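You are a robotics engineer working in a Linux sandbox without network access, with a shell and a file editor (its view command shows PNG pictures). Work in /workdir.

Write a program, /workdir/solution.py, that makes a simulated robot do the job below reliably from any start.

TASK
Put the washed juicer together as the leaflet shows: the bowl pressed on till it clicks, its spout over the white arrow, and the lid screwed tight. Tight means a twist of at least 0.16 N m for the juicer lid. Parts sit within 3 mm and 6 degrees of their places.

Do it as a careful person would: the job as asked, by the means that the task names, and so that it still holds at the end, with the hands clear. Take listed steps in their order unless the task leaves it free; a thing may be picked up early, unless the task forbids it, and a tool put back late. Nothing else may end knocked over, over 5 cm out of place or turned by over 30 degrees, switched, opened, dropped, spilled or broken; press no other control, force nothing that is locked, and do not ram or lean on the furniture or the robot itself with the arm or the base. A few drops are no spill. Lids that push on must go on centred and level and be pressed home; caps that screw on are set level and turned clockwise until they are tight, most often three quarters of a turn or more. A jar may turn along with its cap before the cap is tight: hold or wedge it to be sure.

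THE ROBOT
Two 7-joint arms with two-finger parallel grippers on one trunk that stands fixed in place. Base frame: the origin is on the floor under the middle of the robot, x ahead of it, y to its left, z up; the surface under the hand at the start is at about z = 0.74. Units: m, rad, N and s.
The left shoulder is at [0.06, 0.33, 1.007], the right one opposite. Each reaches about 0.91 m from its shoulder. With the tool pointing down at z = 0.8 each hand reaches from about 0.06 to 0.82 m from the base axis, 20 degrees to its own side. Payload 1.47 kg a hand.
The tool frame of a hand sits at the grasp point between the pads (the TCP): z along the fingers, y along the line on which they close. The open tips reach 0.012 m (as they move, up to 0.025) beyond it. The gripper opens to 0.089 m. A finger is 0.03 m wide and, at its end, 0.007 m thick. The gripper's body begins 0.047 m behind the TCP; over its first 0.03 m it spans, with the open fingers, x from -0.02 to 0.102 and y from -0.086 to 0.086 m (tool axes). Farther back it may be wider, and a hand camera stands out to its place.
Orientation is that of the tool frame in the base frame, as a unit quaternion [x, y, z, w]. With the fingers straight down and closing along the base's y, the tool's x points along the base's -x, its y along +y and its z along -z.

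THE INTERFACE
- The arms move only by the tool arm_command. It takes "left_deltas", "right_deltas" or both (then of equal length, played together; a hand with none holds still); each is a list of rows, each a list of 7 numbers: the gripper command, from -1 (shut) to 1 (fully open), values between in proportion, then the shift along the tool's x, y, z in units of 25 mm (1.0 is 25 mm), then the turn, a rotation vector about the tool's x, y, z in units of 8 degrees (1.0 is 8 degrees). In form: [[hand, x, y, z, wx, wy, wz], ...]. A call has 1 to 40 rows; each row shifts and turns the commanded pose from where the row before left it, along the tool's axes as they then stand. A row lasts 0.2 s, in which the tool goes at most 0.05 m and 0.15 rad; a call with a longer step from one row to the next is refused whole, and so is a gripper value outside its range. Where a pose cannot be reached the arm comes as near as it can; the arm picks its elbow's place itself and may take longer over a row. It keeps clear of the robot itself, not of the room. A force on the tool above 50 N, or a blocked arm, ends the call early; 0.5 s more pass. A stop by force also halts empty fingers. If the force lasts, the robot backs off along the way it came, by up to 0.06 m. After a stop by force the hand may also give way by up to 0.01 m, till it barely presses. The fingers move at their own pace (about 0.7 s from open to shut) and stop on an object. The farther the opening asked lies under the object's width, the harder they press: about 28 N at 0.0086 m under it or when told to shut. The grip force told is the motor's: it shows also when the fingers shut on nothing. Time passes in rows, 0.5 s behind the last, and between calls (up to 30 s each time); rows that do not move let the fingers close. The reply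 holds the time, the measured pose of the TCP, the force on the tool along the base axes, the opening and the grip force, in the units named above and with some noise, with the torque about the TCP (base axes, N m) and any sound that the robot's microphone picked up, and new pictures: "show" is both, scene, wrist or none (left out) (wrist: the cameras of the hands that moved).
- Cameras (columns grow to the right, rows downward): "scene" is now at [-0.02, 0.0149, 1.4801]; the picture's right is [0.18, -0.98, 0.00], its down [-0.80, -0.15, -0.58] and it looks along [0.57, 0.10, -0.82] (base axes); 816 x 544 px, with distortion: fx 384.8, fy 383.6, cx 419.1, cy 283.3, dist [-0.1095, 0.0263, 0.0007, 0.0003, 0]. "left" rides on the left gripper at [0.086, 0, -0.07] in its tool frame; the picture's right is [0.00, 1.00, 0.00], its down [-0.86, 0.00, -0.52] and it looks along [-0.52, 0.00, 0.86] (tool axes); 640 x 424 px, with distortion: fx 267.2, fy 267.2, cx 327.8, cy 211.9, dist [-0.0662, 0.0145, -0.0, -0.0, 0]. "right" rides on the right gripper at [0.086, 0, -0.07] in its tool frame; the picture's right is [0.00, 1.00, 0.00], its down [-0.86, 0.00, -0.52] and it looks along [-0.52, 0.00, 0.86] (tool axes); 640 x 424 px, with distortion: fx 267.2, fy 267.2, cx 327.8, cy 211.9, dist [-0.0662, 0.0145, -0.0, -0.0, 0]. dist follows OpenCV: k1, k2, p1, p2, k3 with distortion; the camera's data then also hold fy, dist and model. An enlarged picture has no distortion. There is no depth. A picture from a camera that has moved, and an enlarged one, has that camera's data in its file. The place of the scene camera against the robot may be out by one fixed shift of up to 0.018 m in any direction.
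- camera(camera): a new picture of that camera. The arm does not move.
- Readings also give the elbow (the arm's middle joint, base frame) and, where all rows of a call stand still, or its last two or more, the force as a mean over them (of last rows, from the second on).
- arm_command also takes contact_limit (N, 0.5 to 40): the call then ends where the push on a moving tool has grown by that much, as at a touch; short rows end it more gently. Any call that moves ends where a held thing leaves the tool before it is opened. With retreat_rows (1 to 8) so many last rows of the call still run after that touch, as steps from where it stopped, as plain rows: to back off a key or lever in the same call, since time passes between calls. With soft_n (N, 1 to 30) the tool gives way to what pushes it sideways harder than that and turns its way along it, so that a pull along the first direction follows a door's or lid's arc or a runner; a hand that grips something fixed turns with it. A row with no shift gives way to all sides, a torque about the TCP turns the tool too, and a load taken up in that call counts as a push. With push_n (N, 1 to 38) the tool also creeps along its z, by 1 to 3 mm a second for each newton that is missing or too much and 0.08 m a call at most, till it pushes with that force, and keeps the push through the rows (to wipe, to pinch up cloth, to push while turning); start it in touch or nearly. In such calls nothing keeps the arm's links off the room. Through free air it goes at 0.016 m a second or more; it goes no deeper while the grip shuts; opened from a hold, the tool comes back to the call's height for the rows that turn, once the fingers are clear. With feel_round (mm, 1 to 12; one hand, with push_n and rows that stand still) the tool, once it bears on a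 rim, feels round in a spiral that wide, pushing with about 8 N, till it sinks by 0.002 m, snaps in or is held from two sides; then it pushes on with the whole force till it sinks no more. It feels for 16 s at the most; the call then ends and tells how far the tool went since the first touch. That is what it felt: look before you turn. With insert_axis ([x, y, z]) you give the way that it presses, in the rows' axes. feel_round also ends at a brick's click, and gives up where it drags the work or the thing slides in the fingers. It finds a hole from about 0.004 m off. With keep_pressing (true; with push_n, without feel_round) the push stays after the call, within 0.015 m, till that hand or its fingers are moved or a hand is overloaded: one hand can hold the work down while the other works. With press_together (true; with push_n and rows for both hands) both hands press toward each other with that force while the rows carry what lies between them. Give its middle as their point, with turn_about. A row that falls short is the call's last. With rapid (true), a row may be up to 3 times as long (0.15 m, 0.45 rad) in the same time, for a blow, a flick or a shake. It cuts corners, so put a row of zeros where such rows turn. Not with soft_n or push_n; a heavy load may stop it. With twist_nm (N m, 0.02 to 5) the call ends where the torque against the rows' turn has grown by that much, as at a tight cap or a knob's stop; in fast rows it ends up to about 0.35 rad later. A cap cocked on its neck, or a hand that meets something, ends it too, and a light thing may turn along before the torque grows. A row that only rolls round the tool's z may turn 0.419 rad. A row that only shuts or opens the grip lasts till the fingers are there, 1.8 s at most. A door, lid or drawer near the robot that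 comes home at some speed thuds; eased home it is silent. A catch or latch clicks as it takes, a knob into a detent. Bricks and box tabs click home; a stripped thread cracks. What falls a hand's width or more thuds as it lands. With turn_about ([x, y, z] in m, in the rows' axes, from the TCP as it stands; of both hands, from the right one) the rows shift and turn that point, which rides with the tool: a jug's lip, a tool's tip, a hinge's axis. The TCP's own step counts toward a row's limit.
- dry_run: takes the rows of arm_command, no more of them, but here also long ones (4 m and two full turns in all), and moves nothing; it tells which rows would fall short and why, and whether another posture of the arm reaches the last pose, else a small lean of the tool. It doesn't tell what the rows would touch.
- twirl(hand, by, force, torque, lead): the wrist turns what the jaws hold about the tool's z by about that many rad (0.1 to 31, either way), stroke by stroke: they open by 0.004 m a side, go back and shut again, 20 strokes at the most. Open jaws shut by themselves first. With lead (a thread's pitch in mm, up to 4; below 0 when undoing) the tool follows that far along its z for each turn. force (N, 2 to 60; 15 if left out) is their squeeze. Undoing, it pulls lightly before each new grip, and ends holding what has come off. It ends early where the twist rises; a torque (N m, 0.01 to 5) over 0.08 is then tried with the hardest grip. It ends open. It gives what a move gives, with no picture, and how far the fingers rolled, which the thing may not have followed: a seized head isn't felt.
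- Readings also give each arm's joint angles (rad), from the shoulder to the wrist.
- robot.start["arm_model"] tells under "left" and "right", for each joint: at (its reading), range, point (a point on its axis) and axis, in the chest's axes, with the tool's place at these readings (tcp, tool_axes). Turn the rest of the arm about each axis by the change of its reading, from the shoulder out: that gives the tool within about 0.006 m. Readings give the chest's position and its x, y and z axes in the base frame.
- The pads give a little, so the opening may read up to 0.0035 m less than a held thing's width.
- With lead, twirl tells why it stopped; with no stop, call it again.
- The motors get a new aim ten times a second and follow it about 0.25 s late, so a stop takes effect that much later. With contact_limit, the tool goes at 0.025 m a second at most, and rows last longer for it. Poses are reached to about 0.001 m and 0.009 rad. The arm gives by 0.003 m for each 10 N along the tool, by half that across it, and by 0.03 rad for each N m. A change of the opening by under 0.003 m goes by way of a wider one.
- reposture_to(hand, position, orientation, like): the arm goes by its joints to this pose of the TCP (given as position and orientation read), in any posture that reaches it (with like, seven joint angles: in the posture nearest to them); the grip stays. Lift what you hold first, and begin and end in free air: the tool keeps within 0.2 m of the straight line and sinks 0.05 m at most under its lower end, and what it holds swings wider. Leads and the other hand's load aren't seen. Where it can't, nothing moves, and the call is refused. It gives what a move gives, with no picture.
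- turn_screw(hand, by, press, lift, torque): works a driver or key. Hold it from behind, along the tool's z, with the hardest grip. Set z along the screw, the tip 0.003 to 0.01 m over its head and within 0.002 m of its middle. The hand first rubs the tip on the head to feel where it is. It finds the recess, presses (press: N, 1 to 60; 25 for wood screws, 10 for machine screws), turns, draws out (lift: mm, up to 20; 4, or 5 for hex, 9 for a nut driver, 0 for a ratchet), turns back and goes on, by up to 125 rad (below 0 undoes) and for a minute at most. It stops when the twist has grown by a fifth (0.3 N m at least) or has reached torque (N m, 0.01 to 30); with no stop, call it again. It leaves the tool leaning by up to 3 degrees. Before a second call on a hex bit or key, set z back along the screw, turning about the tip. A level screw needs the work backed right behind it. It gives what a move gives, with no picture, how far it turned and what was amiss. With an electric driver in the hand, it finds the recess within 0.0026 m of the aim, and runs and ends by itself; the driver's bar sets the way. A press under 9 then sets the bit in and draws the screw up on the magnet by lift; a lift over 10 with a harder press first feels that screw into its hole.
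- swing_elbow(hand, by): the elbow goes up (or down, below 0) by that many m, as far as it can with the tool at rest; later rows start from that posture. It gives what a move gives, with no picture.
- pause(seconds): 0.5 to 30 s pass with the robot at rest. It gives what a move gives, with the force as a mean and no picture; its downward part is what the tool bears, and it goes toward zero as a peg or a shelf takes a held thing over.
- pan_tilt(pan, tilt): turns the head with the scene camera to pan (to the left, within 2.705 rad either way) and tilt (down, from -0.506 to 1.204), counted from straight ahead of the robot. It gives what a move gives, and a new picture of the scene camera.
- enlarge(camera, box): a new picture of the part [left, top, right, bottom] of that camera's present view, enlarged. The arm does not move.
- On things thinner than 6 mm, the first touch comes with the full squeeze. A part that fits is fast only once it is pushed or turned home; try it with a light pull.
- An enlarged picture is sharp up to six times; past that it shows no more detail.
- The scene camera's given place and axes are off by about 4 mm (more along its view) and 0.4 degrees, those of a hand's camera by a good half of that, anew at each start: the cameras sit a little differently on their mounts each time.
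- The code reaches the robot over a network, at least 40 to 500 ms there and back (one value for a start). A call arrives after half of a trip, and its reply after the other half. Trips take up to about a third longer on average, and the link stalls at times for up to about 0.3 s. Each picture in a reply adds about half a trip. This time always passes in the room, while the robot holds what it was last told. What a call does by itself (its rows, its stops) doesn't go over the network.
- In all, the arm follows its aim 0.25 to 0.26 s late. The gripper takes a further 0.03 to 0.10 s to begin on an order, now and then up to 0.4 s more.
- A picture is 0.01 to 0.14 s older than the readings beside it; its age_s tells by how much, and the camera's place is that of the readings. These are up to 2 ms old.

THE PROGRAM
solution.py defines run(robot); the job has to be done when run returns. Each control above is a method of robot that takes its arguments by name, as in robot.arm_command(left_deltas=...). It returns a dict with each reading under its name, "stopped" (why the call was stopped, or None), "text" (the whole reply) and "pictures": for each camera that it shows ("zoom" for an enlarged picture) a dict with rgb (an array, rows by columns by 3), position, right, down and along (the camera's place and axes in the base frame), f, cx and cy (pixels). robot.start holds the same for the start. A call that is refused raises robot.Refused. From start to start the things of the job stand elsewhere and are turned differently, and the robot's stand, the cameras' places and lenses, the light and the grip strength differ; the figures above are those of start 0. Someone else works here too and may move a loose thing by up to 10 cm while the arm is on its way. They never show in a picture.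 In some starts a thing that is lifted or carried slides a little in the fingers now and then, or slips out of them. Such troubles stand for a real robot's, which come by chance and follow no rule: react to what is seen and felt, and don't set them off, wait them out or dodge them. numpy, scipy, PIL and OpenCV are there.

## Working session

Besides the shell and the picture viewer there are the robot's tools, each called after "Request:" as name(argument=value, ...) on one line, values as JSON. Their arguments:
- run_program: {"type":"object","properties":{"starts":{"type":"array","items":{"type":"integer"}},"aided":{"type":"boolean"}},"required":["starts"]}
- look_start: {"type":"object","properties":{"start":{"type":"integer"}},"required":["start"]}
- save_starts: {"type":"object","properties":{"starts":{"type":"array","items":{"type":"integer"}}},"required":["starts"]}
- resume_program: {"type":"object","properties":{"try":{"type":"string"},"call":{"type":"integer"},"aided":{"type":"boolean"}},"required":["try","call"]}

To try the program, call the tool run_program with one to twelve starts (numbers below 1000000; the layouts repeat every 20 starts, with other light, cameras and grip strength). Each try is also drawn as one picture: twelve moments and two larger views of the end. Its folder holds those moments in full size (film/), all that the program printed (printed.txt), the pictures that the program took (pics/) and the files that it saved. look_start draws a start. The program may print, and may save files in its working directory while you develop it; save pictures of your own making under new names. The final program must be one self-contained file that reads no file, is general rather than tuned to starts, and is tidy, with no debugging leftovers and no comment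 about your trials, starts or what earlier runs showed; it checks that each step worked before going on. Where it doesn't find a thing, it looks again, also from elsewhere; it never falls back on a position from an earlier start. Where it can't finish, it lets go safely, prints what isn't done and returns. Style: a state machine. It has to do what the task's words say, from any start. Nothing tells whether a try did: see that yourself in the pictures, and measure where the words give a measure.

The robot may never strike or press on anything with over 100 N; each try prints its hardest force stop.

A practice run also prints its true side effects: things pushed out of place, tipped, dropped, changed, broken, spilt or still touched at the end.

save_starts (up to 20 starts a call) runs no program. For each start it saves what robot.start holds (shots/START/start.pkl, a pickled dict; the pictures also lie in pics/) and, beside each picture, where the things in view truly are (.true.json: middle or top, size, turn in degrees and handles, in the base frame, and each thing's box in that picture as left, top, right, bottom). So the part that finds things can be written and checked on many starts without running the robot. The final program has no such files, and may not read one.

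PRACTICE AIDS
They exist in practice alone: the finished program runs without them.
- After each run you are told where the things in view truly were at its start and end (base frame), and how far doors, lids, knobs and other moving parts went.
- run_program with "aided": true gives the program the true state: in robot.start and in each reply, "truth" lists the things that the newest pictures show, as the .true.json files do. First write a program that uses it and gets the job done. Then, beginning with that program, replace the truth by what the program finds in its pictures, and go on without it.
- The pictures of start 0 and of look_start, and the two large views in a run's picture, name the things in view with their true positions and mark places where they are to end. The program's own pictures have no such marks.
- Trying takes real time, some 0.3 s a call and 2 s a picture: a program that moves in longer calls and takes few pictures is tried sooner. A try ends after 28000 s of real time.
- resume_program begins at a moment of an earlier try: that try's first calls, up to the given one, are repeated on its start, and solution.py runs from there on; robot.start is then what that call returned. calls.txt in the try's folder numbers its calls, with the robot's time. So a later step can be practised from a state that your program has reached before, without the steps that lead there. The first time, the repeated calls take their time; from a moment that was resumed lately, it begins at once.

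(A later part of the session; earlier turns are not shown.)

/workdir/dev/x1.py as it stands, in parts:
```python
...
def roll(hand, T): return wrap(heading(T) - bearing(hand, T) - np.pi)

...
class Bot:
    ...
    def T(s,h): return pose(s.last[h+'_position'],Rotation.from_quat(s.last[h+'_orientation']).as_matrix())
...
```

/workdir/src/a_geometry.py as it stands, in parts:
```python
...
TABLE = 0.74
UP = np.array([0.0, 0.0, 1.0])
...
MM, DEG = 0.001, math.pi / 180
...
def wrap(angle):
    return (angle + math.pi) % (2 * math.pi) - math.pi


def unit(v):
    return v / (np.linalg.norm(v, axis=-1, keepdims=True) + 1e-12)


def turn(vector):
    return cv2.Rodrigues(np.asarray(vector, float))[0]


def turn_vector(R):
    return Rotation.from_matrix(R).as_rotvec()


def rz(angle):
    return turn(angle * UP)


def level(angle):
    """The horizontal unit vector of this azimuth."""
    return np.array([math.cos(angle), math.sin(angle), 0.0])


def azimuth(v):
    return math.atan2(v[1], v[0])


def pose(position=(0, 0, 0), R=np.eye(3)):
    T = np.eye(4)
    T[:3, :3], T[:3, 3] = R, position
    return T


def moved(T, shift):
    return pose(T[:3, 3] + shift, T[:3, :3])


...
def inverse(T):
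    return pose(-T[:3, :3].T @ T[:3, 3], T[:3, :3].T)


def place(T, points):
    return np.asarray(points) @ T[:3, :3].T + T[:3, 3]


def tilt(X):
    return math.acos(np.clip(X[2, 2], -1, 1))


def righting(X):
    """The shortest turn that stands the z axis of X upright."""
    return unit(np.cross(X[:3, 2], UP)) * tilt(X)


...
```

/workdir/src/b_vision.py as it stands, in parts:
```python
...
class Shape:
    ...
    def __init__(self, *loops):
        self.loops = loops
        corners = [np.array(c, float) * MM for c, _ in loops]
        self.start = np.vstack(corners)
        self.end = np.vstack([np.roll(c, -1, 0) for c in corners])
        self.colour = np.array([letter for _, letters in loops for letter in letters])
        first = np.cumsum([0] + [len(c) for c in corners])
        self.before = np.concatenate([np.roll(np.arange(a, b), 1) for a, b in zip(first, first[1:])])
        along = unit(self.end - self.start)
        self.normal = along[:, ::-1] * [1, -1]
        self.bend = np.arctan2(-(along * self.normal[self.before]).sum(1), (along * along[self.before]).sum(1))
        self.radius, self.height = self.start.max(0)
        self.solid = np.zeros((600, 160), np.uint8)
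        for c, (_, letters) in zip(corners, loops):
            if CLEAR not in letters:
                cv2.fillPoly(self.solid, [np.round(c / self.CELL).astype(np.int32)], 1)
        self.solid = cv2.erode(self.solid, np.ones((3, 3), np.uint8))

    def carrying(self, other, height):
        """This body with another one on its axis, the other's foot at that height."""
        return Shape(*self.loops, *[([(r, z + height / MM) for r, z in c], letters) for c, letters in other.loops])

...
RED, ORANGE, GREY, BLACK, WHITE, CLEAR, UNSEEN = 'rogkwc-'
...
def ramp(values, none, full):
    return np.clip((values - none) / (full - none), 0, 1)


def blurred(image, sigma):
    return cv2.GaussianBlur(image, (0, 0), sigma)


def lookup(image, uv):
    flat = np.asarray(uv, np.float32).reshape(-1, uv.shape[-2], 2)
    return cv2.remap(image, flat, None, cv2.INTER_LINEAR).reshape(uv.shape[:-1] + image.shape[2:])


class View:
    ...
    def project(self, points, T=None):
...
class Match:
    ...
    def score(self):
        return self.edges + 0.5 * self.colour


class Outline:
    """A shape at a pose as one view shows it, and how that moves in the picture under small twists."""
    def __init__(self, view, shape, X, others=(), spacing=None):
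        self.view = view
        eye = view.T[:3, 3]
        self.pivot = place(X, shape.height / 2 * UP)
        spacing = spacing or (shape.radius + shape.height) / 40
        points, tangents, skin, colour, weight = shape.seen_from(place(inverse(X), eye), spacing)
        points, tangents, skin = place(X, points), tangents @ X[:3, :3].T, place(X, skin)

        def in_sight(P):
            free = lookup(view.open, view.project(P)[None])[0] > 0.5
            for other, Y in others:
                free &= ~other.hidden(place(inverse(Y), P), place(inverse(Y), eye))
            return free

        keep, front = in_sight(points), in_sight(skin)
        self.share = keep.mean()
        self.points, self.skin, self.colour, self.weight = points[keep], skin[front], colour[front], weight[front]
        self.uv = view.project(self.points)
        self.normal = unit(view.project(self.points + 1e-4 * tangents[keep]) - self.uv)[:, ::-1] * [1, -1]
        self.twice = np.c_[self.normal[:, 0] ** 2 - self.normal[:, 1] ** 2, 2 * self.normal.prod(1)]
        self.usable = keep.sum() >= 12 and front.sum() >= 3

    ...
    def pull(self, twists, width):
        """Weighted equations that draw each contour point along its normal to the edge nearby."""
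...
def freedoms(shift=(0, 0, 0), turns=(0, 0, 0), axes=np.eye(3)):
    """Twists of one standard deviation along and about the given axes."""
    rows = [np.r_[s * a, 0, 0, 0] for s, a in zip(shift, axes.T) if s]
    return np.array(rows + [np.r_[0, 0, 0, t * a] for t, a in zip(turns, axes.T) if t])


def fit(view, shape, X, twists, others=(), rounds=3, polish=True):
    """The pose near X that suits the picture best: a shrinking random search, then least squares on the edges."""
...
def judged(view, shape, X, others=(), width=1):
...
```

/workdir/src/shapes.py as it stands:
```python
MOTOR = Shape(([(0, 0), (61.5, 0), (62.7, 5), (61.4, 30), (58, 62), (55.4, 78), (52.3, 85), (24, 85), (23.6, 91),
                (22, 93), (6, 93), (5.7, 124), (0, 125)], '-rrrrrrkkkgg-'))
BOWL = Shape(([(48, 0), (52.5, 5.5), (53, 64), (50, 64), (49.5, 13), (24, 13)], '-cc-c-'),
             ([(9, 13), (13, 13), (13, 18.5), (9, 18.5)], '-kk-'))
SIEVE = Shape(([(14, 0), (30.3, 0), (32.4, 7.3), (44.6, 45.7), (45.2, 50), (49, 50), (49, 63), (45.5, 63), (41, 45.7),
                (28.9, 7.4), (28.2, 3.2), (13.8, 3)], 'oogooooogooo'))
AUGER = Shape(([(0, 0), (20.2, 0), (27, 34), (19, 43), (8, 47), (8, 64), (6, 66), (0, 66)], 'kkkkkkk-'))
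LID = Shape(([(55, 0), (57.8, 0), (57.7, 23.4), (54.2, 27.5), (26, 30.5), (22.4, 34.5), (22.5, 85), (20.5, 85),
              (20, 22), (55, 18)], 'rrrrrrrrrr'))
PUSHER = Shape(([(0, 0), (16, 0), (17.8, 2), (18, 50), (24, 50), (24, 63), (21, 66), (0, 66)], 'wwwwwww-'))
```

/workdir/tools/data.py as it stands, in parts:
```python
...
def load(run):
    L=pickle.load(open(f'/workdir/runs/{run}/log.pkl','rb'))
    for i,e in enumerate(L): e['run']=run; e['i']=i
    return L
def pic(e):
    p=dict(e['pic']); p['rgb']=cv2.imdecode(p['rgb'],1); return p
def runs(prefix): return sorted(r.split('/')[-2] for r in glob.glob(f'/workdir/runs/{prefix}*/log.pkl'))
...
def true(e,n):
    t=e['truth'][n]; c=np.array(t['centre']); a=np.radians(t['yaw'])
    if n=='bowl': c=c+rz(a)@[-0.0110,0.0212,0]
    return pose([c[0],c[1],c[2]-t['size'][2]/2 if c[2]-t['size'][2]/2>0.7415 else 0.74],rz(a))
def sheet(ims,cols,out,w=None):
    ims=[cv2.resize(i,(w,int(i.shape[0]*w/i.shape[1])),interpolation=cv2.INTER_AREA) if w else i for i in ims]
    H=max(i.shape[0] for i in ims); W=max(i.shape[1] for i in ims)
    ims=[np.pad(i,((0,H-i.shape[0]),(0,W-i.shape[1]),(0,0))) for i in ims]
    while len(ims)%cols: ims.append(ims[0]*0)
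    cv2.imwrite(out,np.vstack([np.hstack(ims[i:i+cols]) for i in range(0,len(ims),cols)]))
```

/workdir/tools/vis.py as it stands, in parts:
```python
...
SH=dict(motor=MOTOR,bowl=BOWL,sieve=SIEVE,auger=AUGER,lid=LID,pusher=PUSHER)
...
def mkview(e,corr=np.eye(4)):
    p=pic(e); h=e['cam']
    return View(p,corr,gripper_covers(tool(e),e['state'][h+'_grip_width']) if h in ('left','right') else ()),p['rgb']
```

```bash
cd /workdir; cat tools/data.py tools/vis.py tools/mont.py; cat tools/bundle.py | head -70; ls shots | head -30; ls shots/0 shots/0/pics; ls runs/016_start0
```

```text
import pickle,glob,cv2,numpy as np,math
from scipy.spatial.transform import Rotation
def rz(a):
    c,s=math.cos(a),math.sin(a); return np.array([[c,-s,0],[s,c,0],[0,0,1.]])
def pose(p=(0,0,0),R=np.eye(3)):
    T=np.eye(4); T[:3,:3]=R; T[:3,3]=p; return T
def load(run):
    L=pickle.load(open(f'/workdir/runs/{run}/log.pkl','rb'))
    for i,e in enumerate(L): e['run']=run; e['i']=i
    return L
def pic(e):
    p=dict(e['pic']); p['rgb']=cv2.imdecode(p['rgb'],1); return p
def runs(prefix): return sorted(r.split('/')[-2] for r in glob.glob(f'/workdir/runs/{prefix}*/log.pkl'))
def tool(e,h=None):
    h=h or e['cam']; s=e['state']; return pose(s[h+'_position'],Rotation.from_quat(s[h+'_orientation']).as_matrix())
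def true(e,n):
    t=e['truth'][n]; c=np.array(t['centre']); a=np.radians(t['yaw'])
    if n=='bowl': c=c+rz(a)@[-0.0110,0.0212,0]
    return pose([c[0],c[1],c[2]-t['size'][2]/2 if c[2]-t['size'][2]/2>0.7415 else 0.74],rz(a))
def sheet(ims,cols,out,w=None):
    ims=[cv2.resize(i,(w,int(i.shape[0]*w/i.shape[1])),interpolation=cv2.INTER_AREA) if w else i for i in ims]
    H=max(i.shape[0] for i in ims); W=max(i.shape[1] for i in ims)
    ims=[np.pad(i,((0,H-i.shape[0]),(0,W-i.shape[1]),(0,0))) for i in ims]
    while len(ims)%cols: ims.append(ims[0]*0)
    cv2.imwrite(out,np.vstack([np.hstack(ims[i:i+cols]) for i in range(0,len(ims),cols)]))
import sys; sys.path.insert(0,'/workdir/tools')
from data import load,pic,runs,tool,true,sheet
import glob
_src=''.join(open(f).read() for f in sorted(glob.glob('/workdir/src/[a-z]_*.py'))).replace('#SHAPES#',open('/workdir/src/shapes.py').read())
open('/tmp/built.py','w').write(_src)
exec(compile(_src,'/tmp/built.py','exec'))
SH=dict(motor=MOTOR,bowl=BOWL,sieve=SIEVE,auger=AUGER,lid=LID,pusher=PUSHER)
def overlay(rgb,view,shape,X,k=2,pad=25,col=(255,255,0),others=(),gamma=0.75):
    o=Outline(view,shape,X,others)
    if len(o.uv)==0: return np.zeros((50,50,3),np.uint8)
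    lo=np.maximum(o.uv.min(0)-pad,0).astype(int); hi=np.minimum(o.uv.max(0)+pad,view.size).astype(int)
    if k is None: k=380/max(hi-lo)
    im=(255*(rgb[lo[1]:hi[1],lo[0]:hi[0],::-1]/255.)**gamma).astype(np.uint8)
    im=cv2.resize(im,None,fx=k,fy=k,interpolation=cv2.INTER_CUBIC)
    for u,v in (o.uv-lo+0.5)*k-0.5: cv2.circle(im,(int(u*16),int(v*16)),14,col,-1,cv2.LINE_AA,4)
    return im
def mkview(e,corr=np.eye(4)):
    p=pic(e); h=e['cam']
    return View(p,corr,gripper_covers(tool(e),e['state'][h+'_grip_width']) if h in ('left','right') else ()),p['rgb']
import sys,cv2,numpy as np
# mont.py out cols width files...
out=sys.argv[1]; cols=int(sys.argv[2]); w=int(sys.argv[3])
ims=[]
for f in sys.argv[4:]:
    im=cv2.imread(f); h=int(im.shape[0]*w/im.shape[1]); im=cv2.resize(im,(w,h),interpolation=cv2.INTER_AREA if w<im.shape[1] else cv2.INTER_CUBIC)
    cv2.putText(im,'/'.join(f.split('/')[-3:]).replace('/pics','').replace('.png',''),(3,14),0,0.45,(0,255,255),1)
    ims.append(im)
H=max(i.shape[0] for i in ims)
ims=[np.pad(i,((0,H-i.shape[0]),(0,0),(0,0))) for i in ims]
while len(ims)%cols: ims.append(ims[0]*0)
cv2.imwrite(out,np.vstack([np.hstack(ims[i:i+cols]) for i in range(0,len(ims),cols)]))
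from vis import *
import pickle
R=runs('016'); OBS=[]
for r in R:
    L=load(r)
    for k,e in enumerate(L):
        if e['cam'] not in ('left','right'): continue
        n=e['name']; names=[]
        if e['tag']=='calib': names=['motor']+[m for m in ('bowl','sieve','auger','lid','pusher') if 'juicer '+m in e['seen']]
        elif e['tag'] in ('hover','entry','grasp') and 'juicer '+n in e['seen']:
            nxt=[f for f in L[k+1:k+4] if f['name']==n and f['tag']=='shut']
            if nxt and np.linalg.norm(true(e,n)[:3,3]-true(L[nxt[0]['i']-1],n)[:3,3])<0.0015: names=[n]
        if not names: continue
        v,_=mkview(e); v.colours=None; v.light=v.table=None; v.edges[0]=v.edges[0]
        OBS.append((e,v,names))
print(len(OBS))
cams=sorted({(e['run'],e['cam']) for e,_,_ in OBS}); C={c:np.zeros(6) for c in cams}
insts=sorted({(e['run'],n,tuple(e['truth'][n]['centre'][:2])) for e,_,ns in OBS for n in ns}); I={k:np.zeros(2) for k in insts}
loops={n:[[list(map(list,c)),l] for c,l in s.loops] for n,s in SH.items()}
X0={n:s.start.copy() for n,s in SH.items()}
off={}; N=0
for n,s in SH.items(): off[n]=N; N+=2*len(s.start)
for c in cams: off[c]=N; N+=6
for k in insts: off[k]=N; N+=2
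for it,width in enumerate((4,3,3,2.5,2,2,1.5,1.5,1.5,1.2,1.2,1.2)):
    H=np.zeros((N,N)); g=np.zeros(N); sc={n:[] for n in SH}
    for e,v,names in OBS:
        c=(e['run'],e['cam']); v.T=v.given@pose(C[c][:3],turn(C[c][3:]))
        for n in names:
            s=SH[n]; k=(e['run'],n,tuple(e['truth'][n]['centre'][:2])); X=moved(true(e,n),[*I[k],0])
            if n!='motor' and e['tag']=='calib' and it<3: continue
            o=Outline(v,s,X,[(MOTOR,true(e,'motor'))] if n!='motor' else ())
            if not o.usable or o.share<0.5: continue
            A,b=o.pull(np.eye(6)*1e-3,width); A*=1e3; Rc=v.T[:3,:3]
            Ac=np.c_[-A[:,:3]@Rc, -(A[:,3:]+np.cross(o.pivot-v.T[:3,3],A[:,:3]))@Rc]
            P=place(inverse(X),o.points); q=np.c_[np.hypot(P[:,0],P[:,1]),P[:,2]]; d=s.end-s.start
            t=np.clip(((q[:,None]-s.start)*d).sum(2)/(d*d).sum(1),0,1); f=np.linalg.norm(q[:,None]-s.start-t[...,None]*d,axis=2).argmin(1); t=t[np.arange(len(f)),f]
            rad=unit(P*[1,1,0])@X[:3,:3].T; ar=(A[:,:3]*rad).sum(1); az=A[:,2]; As=np.zeros((len(b),2*len(s.start))); nx=np.argsort(s.before); i=np.arange(len(b))
            for ff,w in ((f,1-t),(nx[f],t)): As[i,2*ff]+=w*ar; As[i,2*ff+1]+=w*az
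            J=np.c_[As,Ac,A[:,:2]]; idx=np.r_[off[n]+np.arange(As.shape[1]),off[c]+np.arange(6),off[k]+np.arange(2)]
            H[np.ix_(idx,idx)]+=J.T@J/8; g[idx]+=J.T@b/8
            sc[n].append(np.clip((lookup(v.edges[0],o.uv[None])[0]*o.twice).sum(1),0,1).mean())
    def prior(o,x,sig): 
        i=o+np.arange(len(x)); H[i,i]+=1/sig**2; g[i]-=x/sig**2
    for n,s in SH.items():
        sig=np.full(s.start.shape,(0.3 if it>1 else 0.001)*1e-3); sig[X0[n][:,0]==0,0]=1e-6; sig[(X0[n][:,1]==0)|(X0[n][:,1]==X0[n][:,1].max()),1]=1e-6
        prior(off[n],(s.start-X0[n]).ravel(),sig.ravel())
    for c in cams: prior(off[c],C[c],np.r_[[0.002]*3,[0.003]*3])
    for k in insts: prior(off[k],I[k],np.full(2,0.00005 if k[1]=='motor' else 0.0006 if k[1]=='bowl' else 0.0002))
    x=np.linalg.solve(H,g)
    for c in cams: C[c]+=x[off[c]:off[c]+6]
    for k in insts: I[k]+=x[off[k]:off[k]+2]
    for n,s in SH.items():
        new=(s.start+x[off[n]:off[n]+2*len(s.start)].reshape(-1,2))/MM; j=0; ls=[]
        for c,l in s.loops: ls.append(([tuple(p) for p in new[j:j+len(c)]],l)); j+=len(c)
        SH[n]=Shape(*ls)
    print(it,{n:round(float(np.mean(v)),2) for n,v in sc.items() if v})
for n,s in SH.items(): print(n.upper(),'= Shape('+', '.join('(['+', '.join('(%g, %g)'%(round(r,1)+0,round(z,1)+0) for r,z in c)+'], %r)'%l for c,l in s.loops)+')')
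A=np.array(list(C.values())); print('cam mean',np.round(A.mean(0)*1000,2),'sd',np.round(A.std(0)*1000,2))
print('bowl off',np.round(np.mean([rz(-np.radians([e for e,_,_ in OBS if e['run']==k[0] and tuple(e['truth']['bowl']['centre'][:2])==k[2]][0]['truth']['bowl']['yaw']))[:2,:2]@I[k] for k in insts if k[1]=='bowl'],0)*1000,2))
pickle.dump(C,open('/workdir/tools/cams.pkl','wb'))
0
1
10
11
12
13
14
15
16
17
18
19
2
3
4
5
6
7
8
9
shots/0:
pics
start.pkl

shots/0/pics:
000_left.json
000_left.png
000_left.true.json
000_right.json
000_right.png
000_right.true.json
000_scene.json
000_scene.png
000_scene.true.json
calls.txt
film.png
log.pkl
printed.txt
solution.py
```

```bash
cd /workdir; cat > /tmp/a.py <<'E'
import sys; sys.path.insert(0,'tools')
from data import *
L=load('016_start13')
for i,e in enumerate(L): print(i,e['tag'],e['name'],e['cam'],end=' | ')
print(); e=L[1]; print({k:(v if k!='rgb' else 0) for k,v in e['pic'].items()}); print(e['truth'])
E
python3 /tmp/a.py
```

```text
0 scene None scene | 1 survey None zoom | 2 arrow motor zoom | 3 calib motor left | 4 calib motor left | 5 calib motor left | 6 calib motor right | 7 calib motor right | 8 calib motor right | 9 hover bowl left | 10 entry bowl left | 11 grasp bowl left | 12 shut bowl left | 13 lost bowl left | 14 survey bowl zoom | 15 hover bowl left | 16 entry bowl left | 17 grasp bowl left | 18 shut bowl left | 19 beside bowl left | 20 over bowl left | 21 in bowl left | 22 left bowl left | 23 survey bowl zoom | 24 hover sieve right | 25 entry sieve right | 26 grasp sieve right | 27 shut sieve right | 28 lost sieve right | 29 survey sieve zoom | 
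{'position': array([-1.460e-02, -1.000e-04,  1.485e+00]), 'right': array([-0.0014, -1.    ,  0.    ]), 'down': array([-0.7836,  0.0011, -0.6212]), 'along': array([ 0.6212, -0.0009, -0.7836]), 'f': 690.4, 'cx': 435.3, 'cy': 280.6, 'age_s': 0.026, 'rgb': 0}
{'sieve': {'name': 'juicer sieve', 'centre': [0.726, -0.136, 0.771], 'size': [0.098, 0.096, 0.063], 'yaw': -161.0, 'tilt': 0, 'foot_top_z': [0.74, 0.803]}, 'auger': {'name': 'juicer auger', 'centre': [0.74, 0.086, 0.773], 'size': [0.058, 0.058, 0.066], 'yaw': 157.0, 'tilt': 0, 'foot_top_z': [0.74, 0.806]}, 'pusher': {'name': 'juicer pusher', 'centre': [0.561, -0.143, 0.773], 'size': [0.048, 0.048, 0.066], 'yaw': -19.0, 'tilt': 0, 'foot_top_z': [0.74, 0.806]}, 'bowl': {'name': 'juicer bowl', 'centre': [0.544, 0.252, 0.772], 'size': [0.128, 0.149, 0.064], 'yaw': 111.0, 'tilt': 0, 'foot_top_z': [0.74, 0.804]}, 'lid': {'name': 'juicer lid', 'centre': [0.436, -0.068, 0.782], 'size': [0.116, 0.116, 0.085], 'yaw': -35.0, 'tilt': 0, 'foot_top_z': [0.74, 0.825]}, 'blue bottle hood': {'name': 'blue bottle hood', 'centre': [0.515, 0.415, 0.762], 'size': [0.045, 0.045, 0.044], 'yaw': 90.0, 'tilt': 0, 'foot_top_z': [0.74, 0.784]}, 'motor': {'name': 'juicer motor', 'centre': [0.62, 0.025, 0.802], 'size': [0.126, 0.126, 0.125], 'yaw': -90.0, 'tilt': 0, 'foot_top_z': [0.74, 0.865]}, 'pink bottle hood': {'name': 'pink bottle hood', 'centre': [0.605, 0.415, 0.762], 'size': [0.045, 0.045, 0.044], 'yaw': 90.0, 'tilt': 0, 'foot_top_z': [0.74, 0.784]}, 'yellow bottle collar': {'name': 'yellow bottle collar', 'centre': [0.505, 0.505, 0.751], 'size': [0.048, 0.048, 0.022], 'yaw': 90.0, 'tilt': 0, 'foot_top_z': [0.74, 0.761]}, 'blue bottle collar': {'name': 'blue bottle collar', 'centre': [0.595, 0.505, 0.751], 'size': [0.048, 0.048, 0.022], 'yaw':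 90.0, 'tilt': 0, 'foot_top_z': [0.74, 0.761]}, 'baby bottle caddy': {'name': 'baby bottle caddy', 'centre': [0.645, 0.725, 0.76], 'size': [0.29, 0.08, 0.04], 'yaw': -90.0, 'tilt': 0, 'foot_top_z': [0.74, 0.78]}, 'filter seal': {'name': 'filter seal', 'centre': [0.58, -0.84, 0.76], 'size': [0.056, 0.056, 0.004], 'yaw': 90.0, 'tilt': 0, 'foot_top_z': [0.758, 0.762]}, 'mineral cartridge': {'name': 'mineral cartridge', 'centre': [0.655, -0.625, 0.785], 'size': [0.036, 0.036, 0.09], 'yaw': 90.0, 'tilt': 0, 'foot_top_z': [0.74, 0.83]}, 'seal board': {'name': 'seal board', 'centre': [0.58, -0.84, 0.749], 'size': [0.23, 0.07, 0.018], 'yaw': -90.0, 'tilt': 0, 'foot_top_z': [0.74, 0.758]}, 'sediment cartridge': {'name': 'sediment cartridge', 'centre': [0.705, -0.555, 0.785], 'size': [0.036, 0.036, 0.09], 'yaw': 90.0, 'tilt': 0, 'foot_top_z': [0.74, 0.83]}}
```

```bash
cd /workdir; cat > /tmp/a.py <<'E'
import sys; sys.path.insert(0,'tools')
from data import *
ims=[]
for r in runs('016')[:6]:
    L=load(r); ims.append(pic(L[1])['rgb'][...,::-1]); print(r,ims[-1].shape)
sheet(ims,2,'/tmp/s.png',800)
L=load('016_start13'); sheet([pic(L[i])['rgb'][...,::-1] for i in (0,2,29,28)],2,'/tmp/s2.png',800)
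E
python3 /tmp/a.py
```

```text
016_start0 (542, 816, 3)
016_start11 (542, 816, 3)
016_start13 (542, 816, 3)
016_start15 (542, 816, 3)
016_start26 (542, 816, 3)
016_start3 (542, 816, 3)
```

View /tmp/s.png

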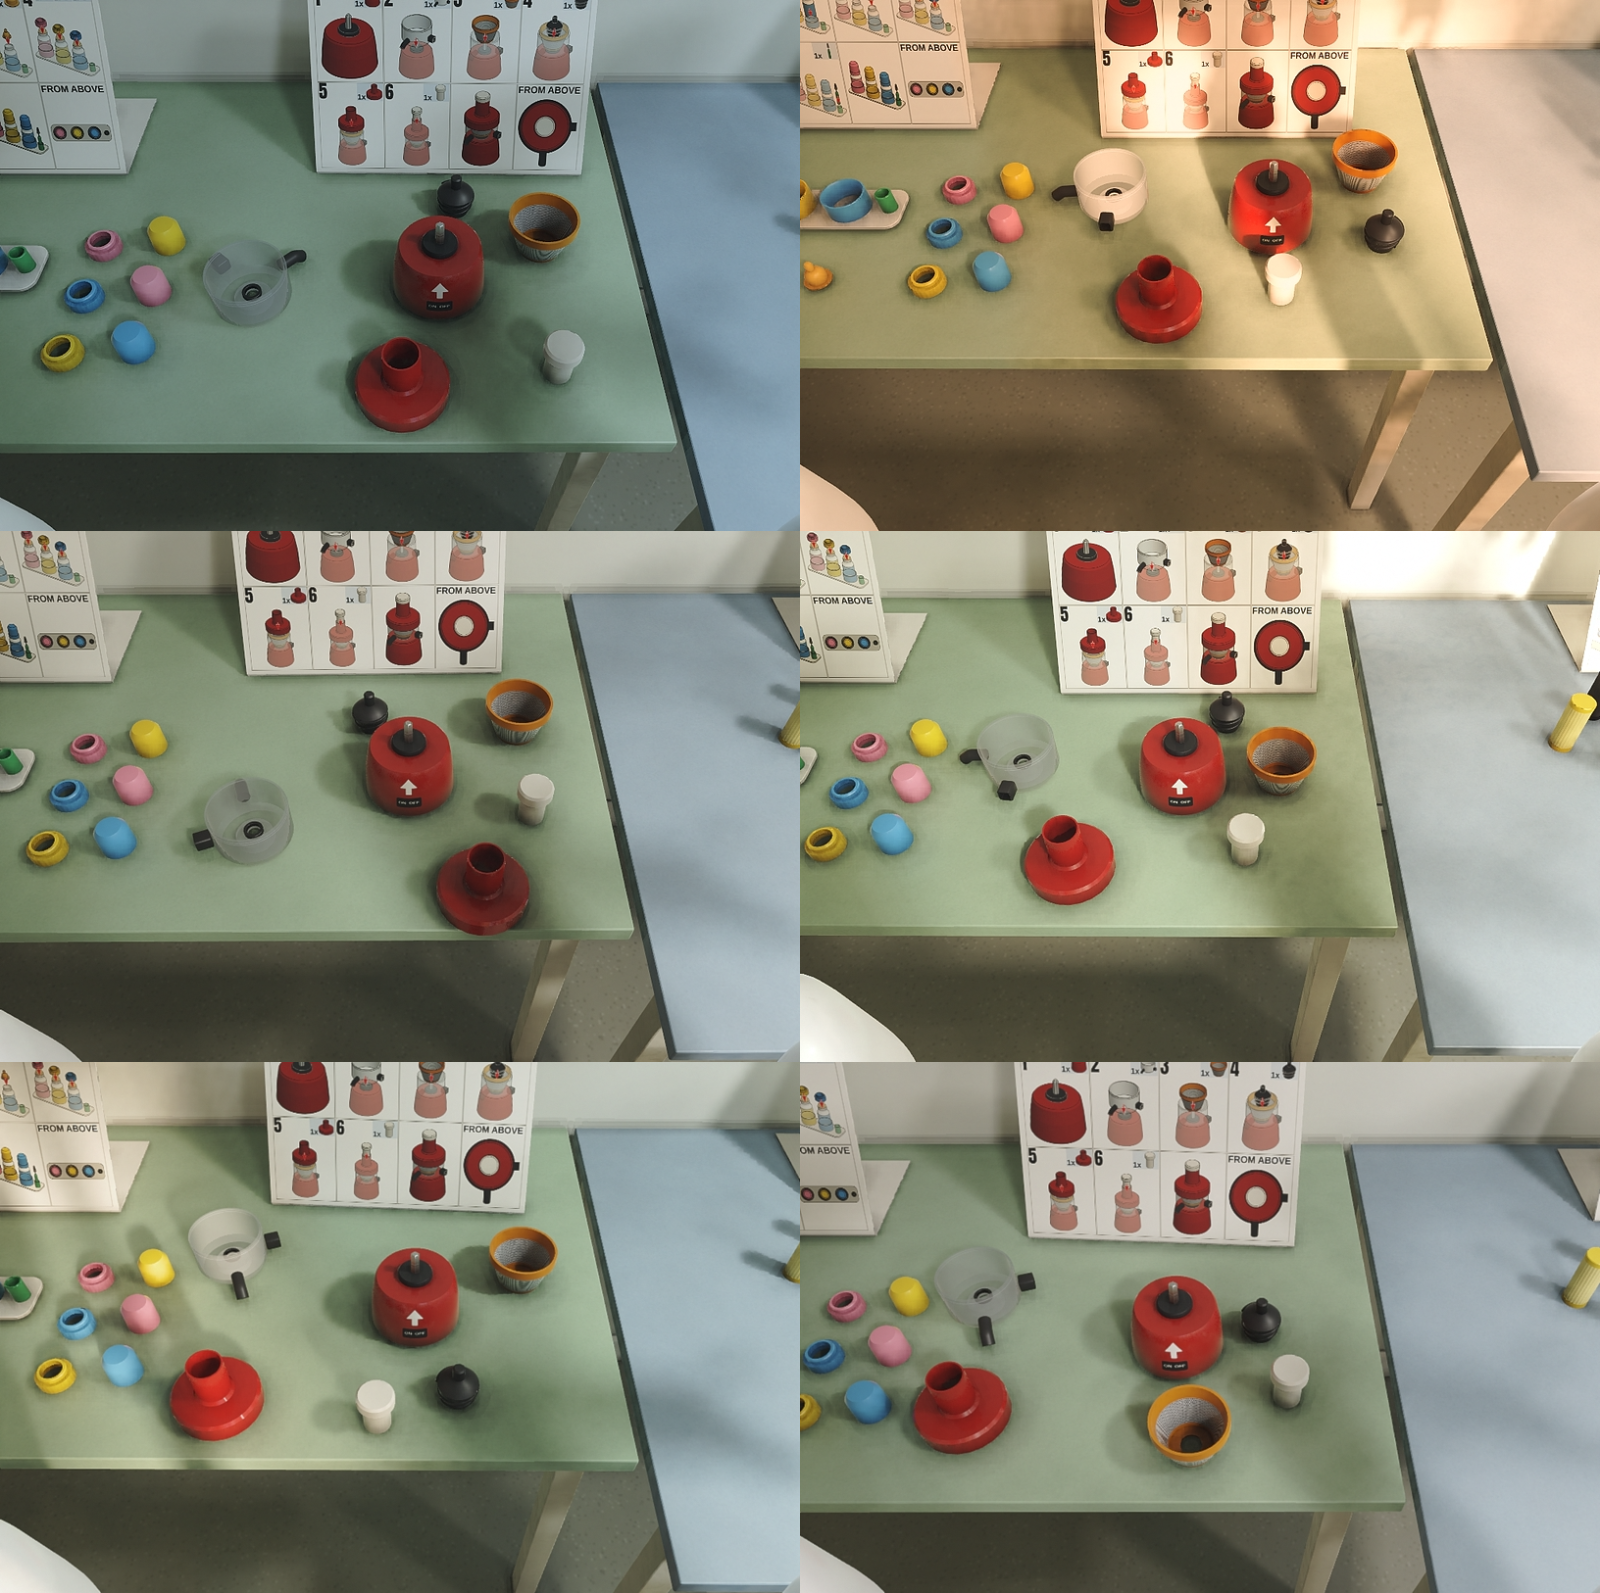

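View /tmp/s2.png

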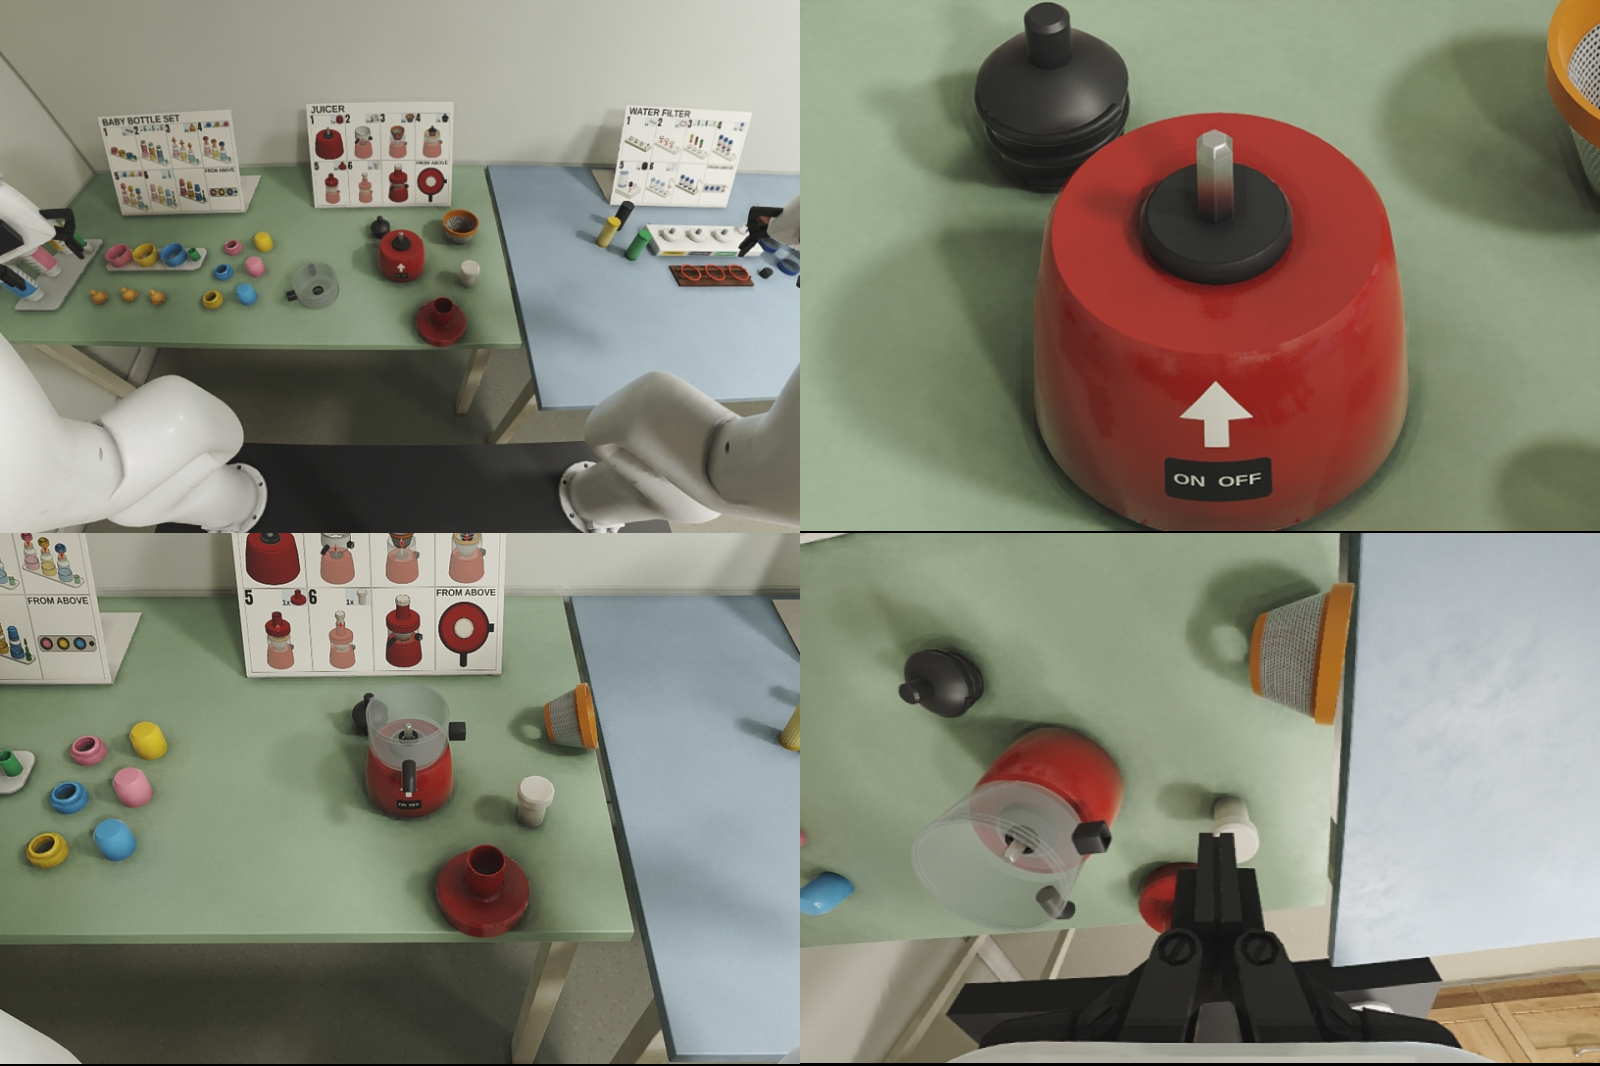

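```bash
cd /workdir; python3 - <<'E'
s=open('src/b_vision.py').read()
old=s[s.index("        self.solid = np.zeros((600, 160), np.uint8)"):s.index("    def carrying(")]
new='''        opaque, whole = np.zeros((2, 640, 200), np.uint8)
        for c, (_, letters) in zip(corners, loops):
            for image in (whole,) if CLEAR in letters else (whole, opaque):
                cv2.fillPoly(image, [np.round(c / self.CELL).astype(np.int32)], 1)
        self.solid = cv2.erode(opaque, np.ones((3, 3), np.uint8))
        self.outside = cv2.distanceTransform(1 - whole, cv2.DIST_L2, 5) * self.CELL
        self.hull = self.start[ConvexHull(self.start).vertices]
        self.cage = np.array([r * level(a) + z * UP for r, z in self.hull for a in np.arange(0, 360, 15) * DEG])
        self.middle = self.height / 2 * UP

    def rest_tilts(self):
        """The tilts at which the body can lie on a table, upright first."""
        sides = np.roll(self.hull, -1, 0) - self.hull
        tilts = [math.atan2(dz, dr) for dr, dz in sides if dz > 0 and math.hypot(dr, dz) > 20 * MM]
        return [0.0] + tilts + [math.pi] * bool(self.hull[self.hull[:, 1] == self.height, 0].max() > 15 * MM)

    def resting(self, spot, lean=0.0, toward=0.0):
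        """Its pose on the table, the middle over the spot and the axis tilted toward that azimuth."""
        R = rz(toward) @ turn([0, lean, 0])
        return pose([*(spot[:2] - R[:2] @ self.middle), TABLE - (self.cage @ R[2]).min()], R)

    def distance(self, points):
        cells = np.stack([np.hypot(points[..., 0], points[..., 1]), points[..., 2]], -1) / self.CELL
        near = np.clip(np.round(cells), 0, np.array(self.outside.shape[::-1]) - 1).astype(int)
        beyond = (cells - near) * self.CELL
        return np.hypot(self.outside[near[..., 1], near[..., 0]] + np.maximum(beyond, 0).max(-1), beyond.min(-1).clip(None, 0))

'''
s=s.replace(old,new).replace("place(X, shape.height / 2 * UP)","place(X, shape.middle)")
open('src/b_vision.py','w').write(s)
a=open('src/a_geometry.py').read().replace("from scipy.spatial.transform","from scipy.spatial import ConvexHull\nfrom scipy.spatial.transform")
open('src/a_geometry.py','w').write(a)
E
cat > src/c_finding.py <<'E'
# ---------------------------------------------------------------- finding things

PLAN_CELL = 4 * MM
PLAN = np.stack(np.meshgrid(np.arange(0.2, 1.1, PLAN_CELL), np.arange(-0.7, 0.7, PLAN_CELL), [TABLE],
                            indexing='ij'), -1)[:, :, 0]


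def overhead(view, image, height=0.0):
    """The image as it falls on the plan of the table, or on a plane that high above it."""
    return lookup(np.float32(image), view.project(PLAN + height * UP))


def uncovered(view, things):
    free = view.open.copy()
    for shape, X in things:
        outline = cv2.convexHull(view.project(place(X, shape.cage)).astype(np.float32))
        cv2.fillConvexPoly(free, np.round(outline).astype(np.int32), 0)
    return free


def blobs(view, shape, colour, others, area, count=4):
    """Places in the area where a patch of that colour and of the shape's size stands out."""
    seen = overhead(view, view.colours[colour] * uncovered(view, others), shape.height / 2)
    size = shape.radius / PLAN_CELL
    strength = blurred(seen, 0.6 * size) - blurred(seen, 1.5 * size)
    peaks = (strength >= cv2.dilate(strength, np.ones((7, 7), np.uint8))) & (strength > 0.02) & area
    return PLAN[peaks][np.argsort(-strength[peaks])[:count]]


def best_of(matches):
    return max(matches, key=lambda match: match.score, default=Match(np.eye(4)))


def find_standing(view, shape, spots, others):
    twists = freedoms((12 * MM, 12 * MM, 2 * MM))
    return best_of(fit(view, shape, shape.resting(spot), twists, others) for spot in spots)


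def find_fallen(view, shape, spots, others):
    twists = freedoms((10 * MM, 10 * MM, 0), (0, 0, 15 * DEG))
    guesses = [shape.resting(spot, lean, toward) for spot in spots for lean in shape.rest_tilts()[1:]
               for toward in np.arange(0, 360, 360 if lean == math.pi else 30) * DEG]
    rough = sorted((fit(view, shape, X, twists, others, 2, False) for X in guesses), key=lambda m: -m.score)
    return best_of(follow_up(view, shape, match.X, others, 3 * MM) for match in rough[:6])


def follow_up(view, shape, X, others, doubt):
    """Fits a thing that should be within about that far of X."""
    if tilt(X) < 3 * DEG and X[2, 3] < TABLE + 8 * MM:
        X = pose([*X[:2, 3], TABLE], turn(righting(X)) @ X[:3, :3])
        return fit(view, shape, X, freedoms((doubt, doubt, 0.5 * MM)), others)
    twists = np.vstack([freedoms((doubt, doubt, 1.5 * MM)), freedoms(turns=(4 * DEG, 4 * DEG, 0), axes=X[:3, :3])])
    return fit(view, shape, X, twists, others)


def mark_agreement(view, image, X, points, angles, sight):
    """For each turn of X about its axis: the sum of the image over the marks in sight, and their number."""
    spun = place(X, np.array([points @ rz(angle).T for angle in angles]))
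    uv = view.project(spun)
    weight = lookup(view.open, uv) * sight(spun)
    return (lookup(np.float32(image), uv) * weight).mean(1), weight.mean(1)


ARROW = np.array([(np.interp(z, (30, 62, 78), (61.4, 58, 55.4)) * level(side / 58) + z * UP) * MM
                  for z in np.arange(51, 77, 1.0) for side in np.arange(-11, 11.1, 1.0)
                  if abs(side) <= (4 if z < 61 else 11 * (77 - z) / 16)])
SPOUT = np.array([(x, 8 * math.cos(a), z + 8 * math.sin(a)) for a in np.arange(0, 360, 30) * DEG
                  for x, z in zip(np.linspace(56, 88, 12), np.interp(range(12), (0, 7, 11), (22, 21, 13)))]) * MM
OUTLET = np.array([(x, y, z - 0.2 * (y - 55)) for x in (-9.5, -5, 0, 5, 9.5) for y in (55, 60, 65, 70, 74)
                   for z in (17, 23, 29, 35)]) * MM


def arrow_turn(view, X):
    """The turn of the motor's pose that brings its x axis onto the white arrow, and how well that is seen."""
    def sight(points):
        outward = unit((points - X[:3, 3]) * [1, 1, 0]) + 0.15 * UP
        return (outward * unit(view.T[:3, 3] - points)).sum(-1) > 0.2
    angles = np.arange(-180, 180, 0.5) * DEG
    white, _ = mark_agreement(view, view.colours[WHITE], X, ARROW, angles, sight)
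    return peak(angles, white - 0.5 * (np.roll(white, 50) + np.roll(white, -50)))


def spout_turn(view, X, within=math.pi):
    """The turn of the bowl's pose that brings its x axis onto the dark spout, and how well that is seen."""
    angles = np.arange(-180, 180, 0.5) * DEG
    dark = ramp(view.light, -0.1, -1.0) * (1 - view.colours[RED])
    total, share = mark_agreement(view, dark, X, np.vstack([SPOUT, OUTLET]), angles, lambda points: 1)
    mean = (total + 0.02) / (share + 0.1)
    return peak(angles, (mean - 0.5 * (np.roll(mean, 36) + np.roll(mean, -36))) * (abs(angles) <= within))


def peak(angles, values):
    best = np.argmax(values)
    offsets = wrap(angles - angles[best])
    weights = np.maximum(values - 0.7 * values[best], 0) * (abs(offsets) < 10 * DEG)
    return angles[best] + offsets @ weights / (weights.sum() + 1e-9), float(values[best])


def calibrate(views, X):
    """From one hand camera's views of the motor: its true mount, the motor's pose, and the worst view's score."""
    matches = [fit(view, MOTOR, X, freedoms((12 * MM, 12 * MM, 3 * MM)), rounds=4) for view in views]
    spread = np.array([2.5 * MM] * 3 + [0.003] * 3 + [0.05] * 2 + [0.2 * MM])
    guess = np.zeros(9)
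    for width in (None, None, 2, 1.5, 1.5, 1.2):
        normal, right = np.diag(spread ** -2), -guess * spread ** -2
        correction, motor = pose(guess[:3], turn(guess[3:6])), moved(X, guess[6:])
        for view, match in zip(views, matches):
            view.T = view.given @ correction
            outline = Outline(view, MOTOR, motor)
            if width and outline.usable:
                A, b = outline.pull(np.eye(6) * MM, width)
                A, b = A / MM / 3, b / 3
            else:
                A = np.eye(3, 6) / (0.5 * MM)
                b = A[:, :3] @ (place(view.T @ inverse(view.given) @ match.X, MOTOR.middle) - outline.pivot)
            shift, spin = A[:, :3], A[:, 3:] + np.cross(outline.pivot - view.T[:3, 3], A[:, :3])
            J = np.c_[-shift @ view.T[:3, :3], -spin @ view.T[:3, :3], shift]
            normal, right = normal + J.T @ J, right + J.T @ b
        guess = guess + np.linalg.solve(normal, right)
    return correction, motor, min(judged(view, MOTOR, motor).edges for view in views)


E
cat > /tmp/t1.py <<'E'
import sys; sys.path.insert(0,'/workdir/tools')
from vis import *
import pickle,time
C=pickle.load(open('/workdir/tools/cams.pkl','rb')); out={}
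for n,s in SH.items(): print(n,np.round(np.array(s.rest_tilts())/DEG))
rng=np.random.default_rng(1)
for r in runs('016'):
    L=load(r); print(r,{tuple(e['truth']['motor']['centre'][:2]+[e['truth']['motor']['yaw']]) for e in L if 'motor' in e['truth']})
    for h in ('left','right'):
        es=[e for e in L if e['tag']=='calib' and e['cam']==h]; vs=[mkview(e)[0] for e in es]; X=true(es[0],'motor')
        t=time.time(); c,M,s=calibrate(vs,moved(X,[*rng.normal(0,0.012,2),0])); out[r,h]=c
        Xa=X@pose(R=rz(-np.pi/2))
        print('  ',h,np.round((M-X)[:3,3]*1e3,1),round(s,2),'cam-err',np.round((np.r_[c[:3,3],turn_vector(c[:3,:3])]-C[r,h])*1e3,1),round(time.time()-t,1),[ '%.1f/%.2f'%(a/DEG,q) for a,q in [arrow_turn(v,pose(M[:3,3],Xa[:3,:3])) for v in vs]])
pickle.dump(out,open('/workdir/tools/cams2.pkl','wb'))
E
python3 /tmp/t1.py
```

```text
motor [  0.  93.  96. 140.]
bowl [  0.  90. 180.]
sieve [  0.  69. 180.]
auger [  0.  79. 122.]
lid [  0.  90. 120. 180.]
pusher [  0.  83. 180.]
016_start0 {(0.57, -0.025, -90.0)}
   left [ 0.9 -0.1 -0. ] 0.64 cam-err [-0.6  0.7 -0.2  2.6  2.4 -6.4] 0.1 ['3.1/0.38', '-180.0/0.00', '-180.0/0.00']
   right [-0.7 -0.5 -0. ] 0.66 cam-err [ 0.5  1.3 -0.2  4.1 -0.4 -3.5] 0.1 ['-180.0/0.00', '-180.0/0.00', '-4.5/0.27']
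016_start11 {(0.67, -0.075, -90.0)}
   left [-0.5 -0.9 -0. ] 0.6 cam-err [-0.2  0.3 -0.1  1.1 -0.8  4.6] 0.1 ['-0.7/0.95', '-180.0/0.00', '-44.7/0.00']
   right [-0.3  0.3 -0. ] 0.65 cam-err [ 0.1 -0.7 -1.2 -5.1 -0.8 -0.5] 0.1 ['-180.0/0.00', '-180.0/0.00', '-72.5/0.01']
016_start13 {(0.62, 0.025, -90.0)}
   left [ 0.6  1.1 -0. ] 0.66 cam-err [ 0.3 -0.4 -0.1 -1.3 -0.7 -5.5] 0.1 ['3.8/0.31', '-180.0/0.00', '-180.0/0.00']
   right [ 0.3 -0.3 -0. ] 0.67 cam-err [ 0.3 -0.1 -0.5 -0.4  0.8 -2.5] 0.1 ['-180.0/0.00', '-180.0/0.00', '-3.4/0.47']
016_start15 {(0.62, 0.075, -90.0)}
   left [-0.5  0.3  0. ] 0.67 cam-err [ 0.8  2.1 -0.   8.2 -2.6 -2.1] 0.1 ['-180.0/0.00', '-180.0/0.00', '-65.5/0.01']
   right [ 1.   0.2 -0. ] 0.68 cam-err [ 0.6  0.4  0.1  2.2 -0.3 -4.3] 0.1 ['-180.0/0.00', '-180.0/0.00', '0.5/0.98']
016_start26 {(0.62, 0.025, -90.0)}
   left [-0.6  0.8 -0. ] 0.67 cam-err [ 0.1  0.6 -0.5  0.8 -0.2  2. ] 0.1 ['7.2/0.06', '-180.0/0.00', '-180.0/0.00']
   right [ 0.2 -0.5  0. ] 0.68 cam-err [ 1.9  0.5 -0.6  1.2 -6.3 -0.8] 0.1 ['-180.0/0.00', '-180.0/0.00', '-5.8/0.21']
016_start3 {(0.57, 0.075, -90.0)}
   left [-0.4  0.7 -0. ] 0.66 cam-err [-0.2  1.2 -0.6  3.1 -0.  -1.2] 0.1 ['7.4/0.01', '-180.0/0.00', '-66.4/0.00']
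   right [ 0.2 -0.5 -0. ] 0.69 cam-err [-0.2 -0.6 -1.  -2.2  1.2 -2.5] 0.1 ['140.7/0.00', '-180.0/0.00', '-1.7/0.66']
016_start31 {(0.67, -0.075, -90.0)}
   left [-0.4  0.9 -0. ] 0.66 cam-err [ 0.9 -1.3 -0.3 -6.6 -2.5  3.4] 0.1 ['-0.2/0.95', '-180.0/0.00', '-46.5/0.00']
   right [ 0.3 -0.7 -0. ] 0.69 cam-err [ 1.7 -0.2 -0.5 -0.5 -6.4  0.4] 0.1 ['-180.0/0.00', '-180.0/0.00', '-47.8/0.00']
016_start35 {(0.62, 0.075, -90.0)}
   left [ 0.  1. -0.] 0.67 cam-err [ 0.3  0.1 -0.9 -0.8 -1.1 -2.9] 0.1 ['9.1/0.01', '-180.0/0.00', '-61.5/0.02']
   right [0.  0.2 0. ] 0.67 cam-err [-0.1  0.2 -0.4  0.2  3.1 -3.6] 0.1 ['-180.0/0.00', '-180.0/0.00', '0.5/0.95']
016_start37 {(0.67, -0.075, -90.0)}
   left [-0.5 -0.6 -0. ] 0.66 cam-err [ 0.5  0.2 -0.6  0.9 -2.2  0.7] 0.1 ['-0.6/0.94', '-180.0/0.00', '-45.9/0.00']
   right [ 0.2  1.2 -0. ] 0.7 cam-err [ 0.3  0.1 -0.7  1.8 -2.7 -0.8] 0.1 ['-180.0/0.00', '-180.0/0.00', '-22.5/0.00']
016_start5 {(0.62, -0.125, -90.0)}
   left [ 0.2 -0.8 -0.1] 0.63 cam-err [-0.4  0.3  0.4  1.9  1.7  0.9] 0.1 ['-0.5/0.95', '-180.0/0.00', '-49.7/0.00']
   right [ 0.2  0.3 -0. ] 0.69 cam-err [ 0.1  0.1 -0.5 -0.2 -0.  -3.3] 0.1 ['-180.0/0.00', '-180.0/0.00', '-180.0/0.00']
```

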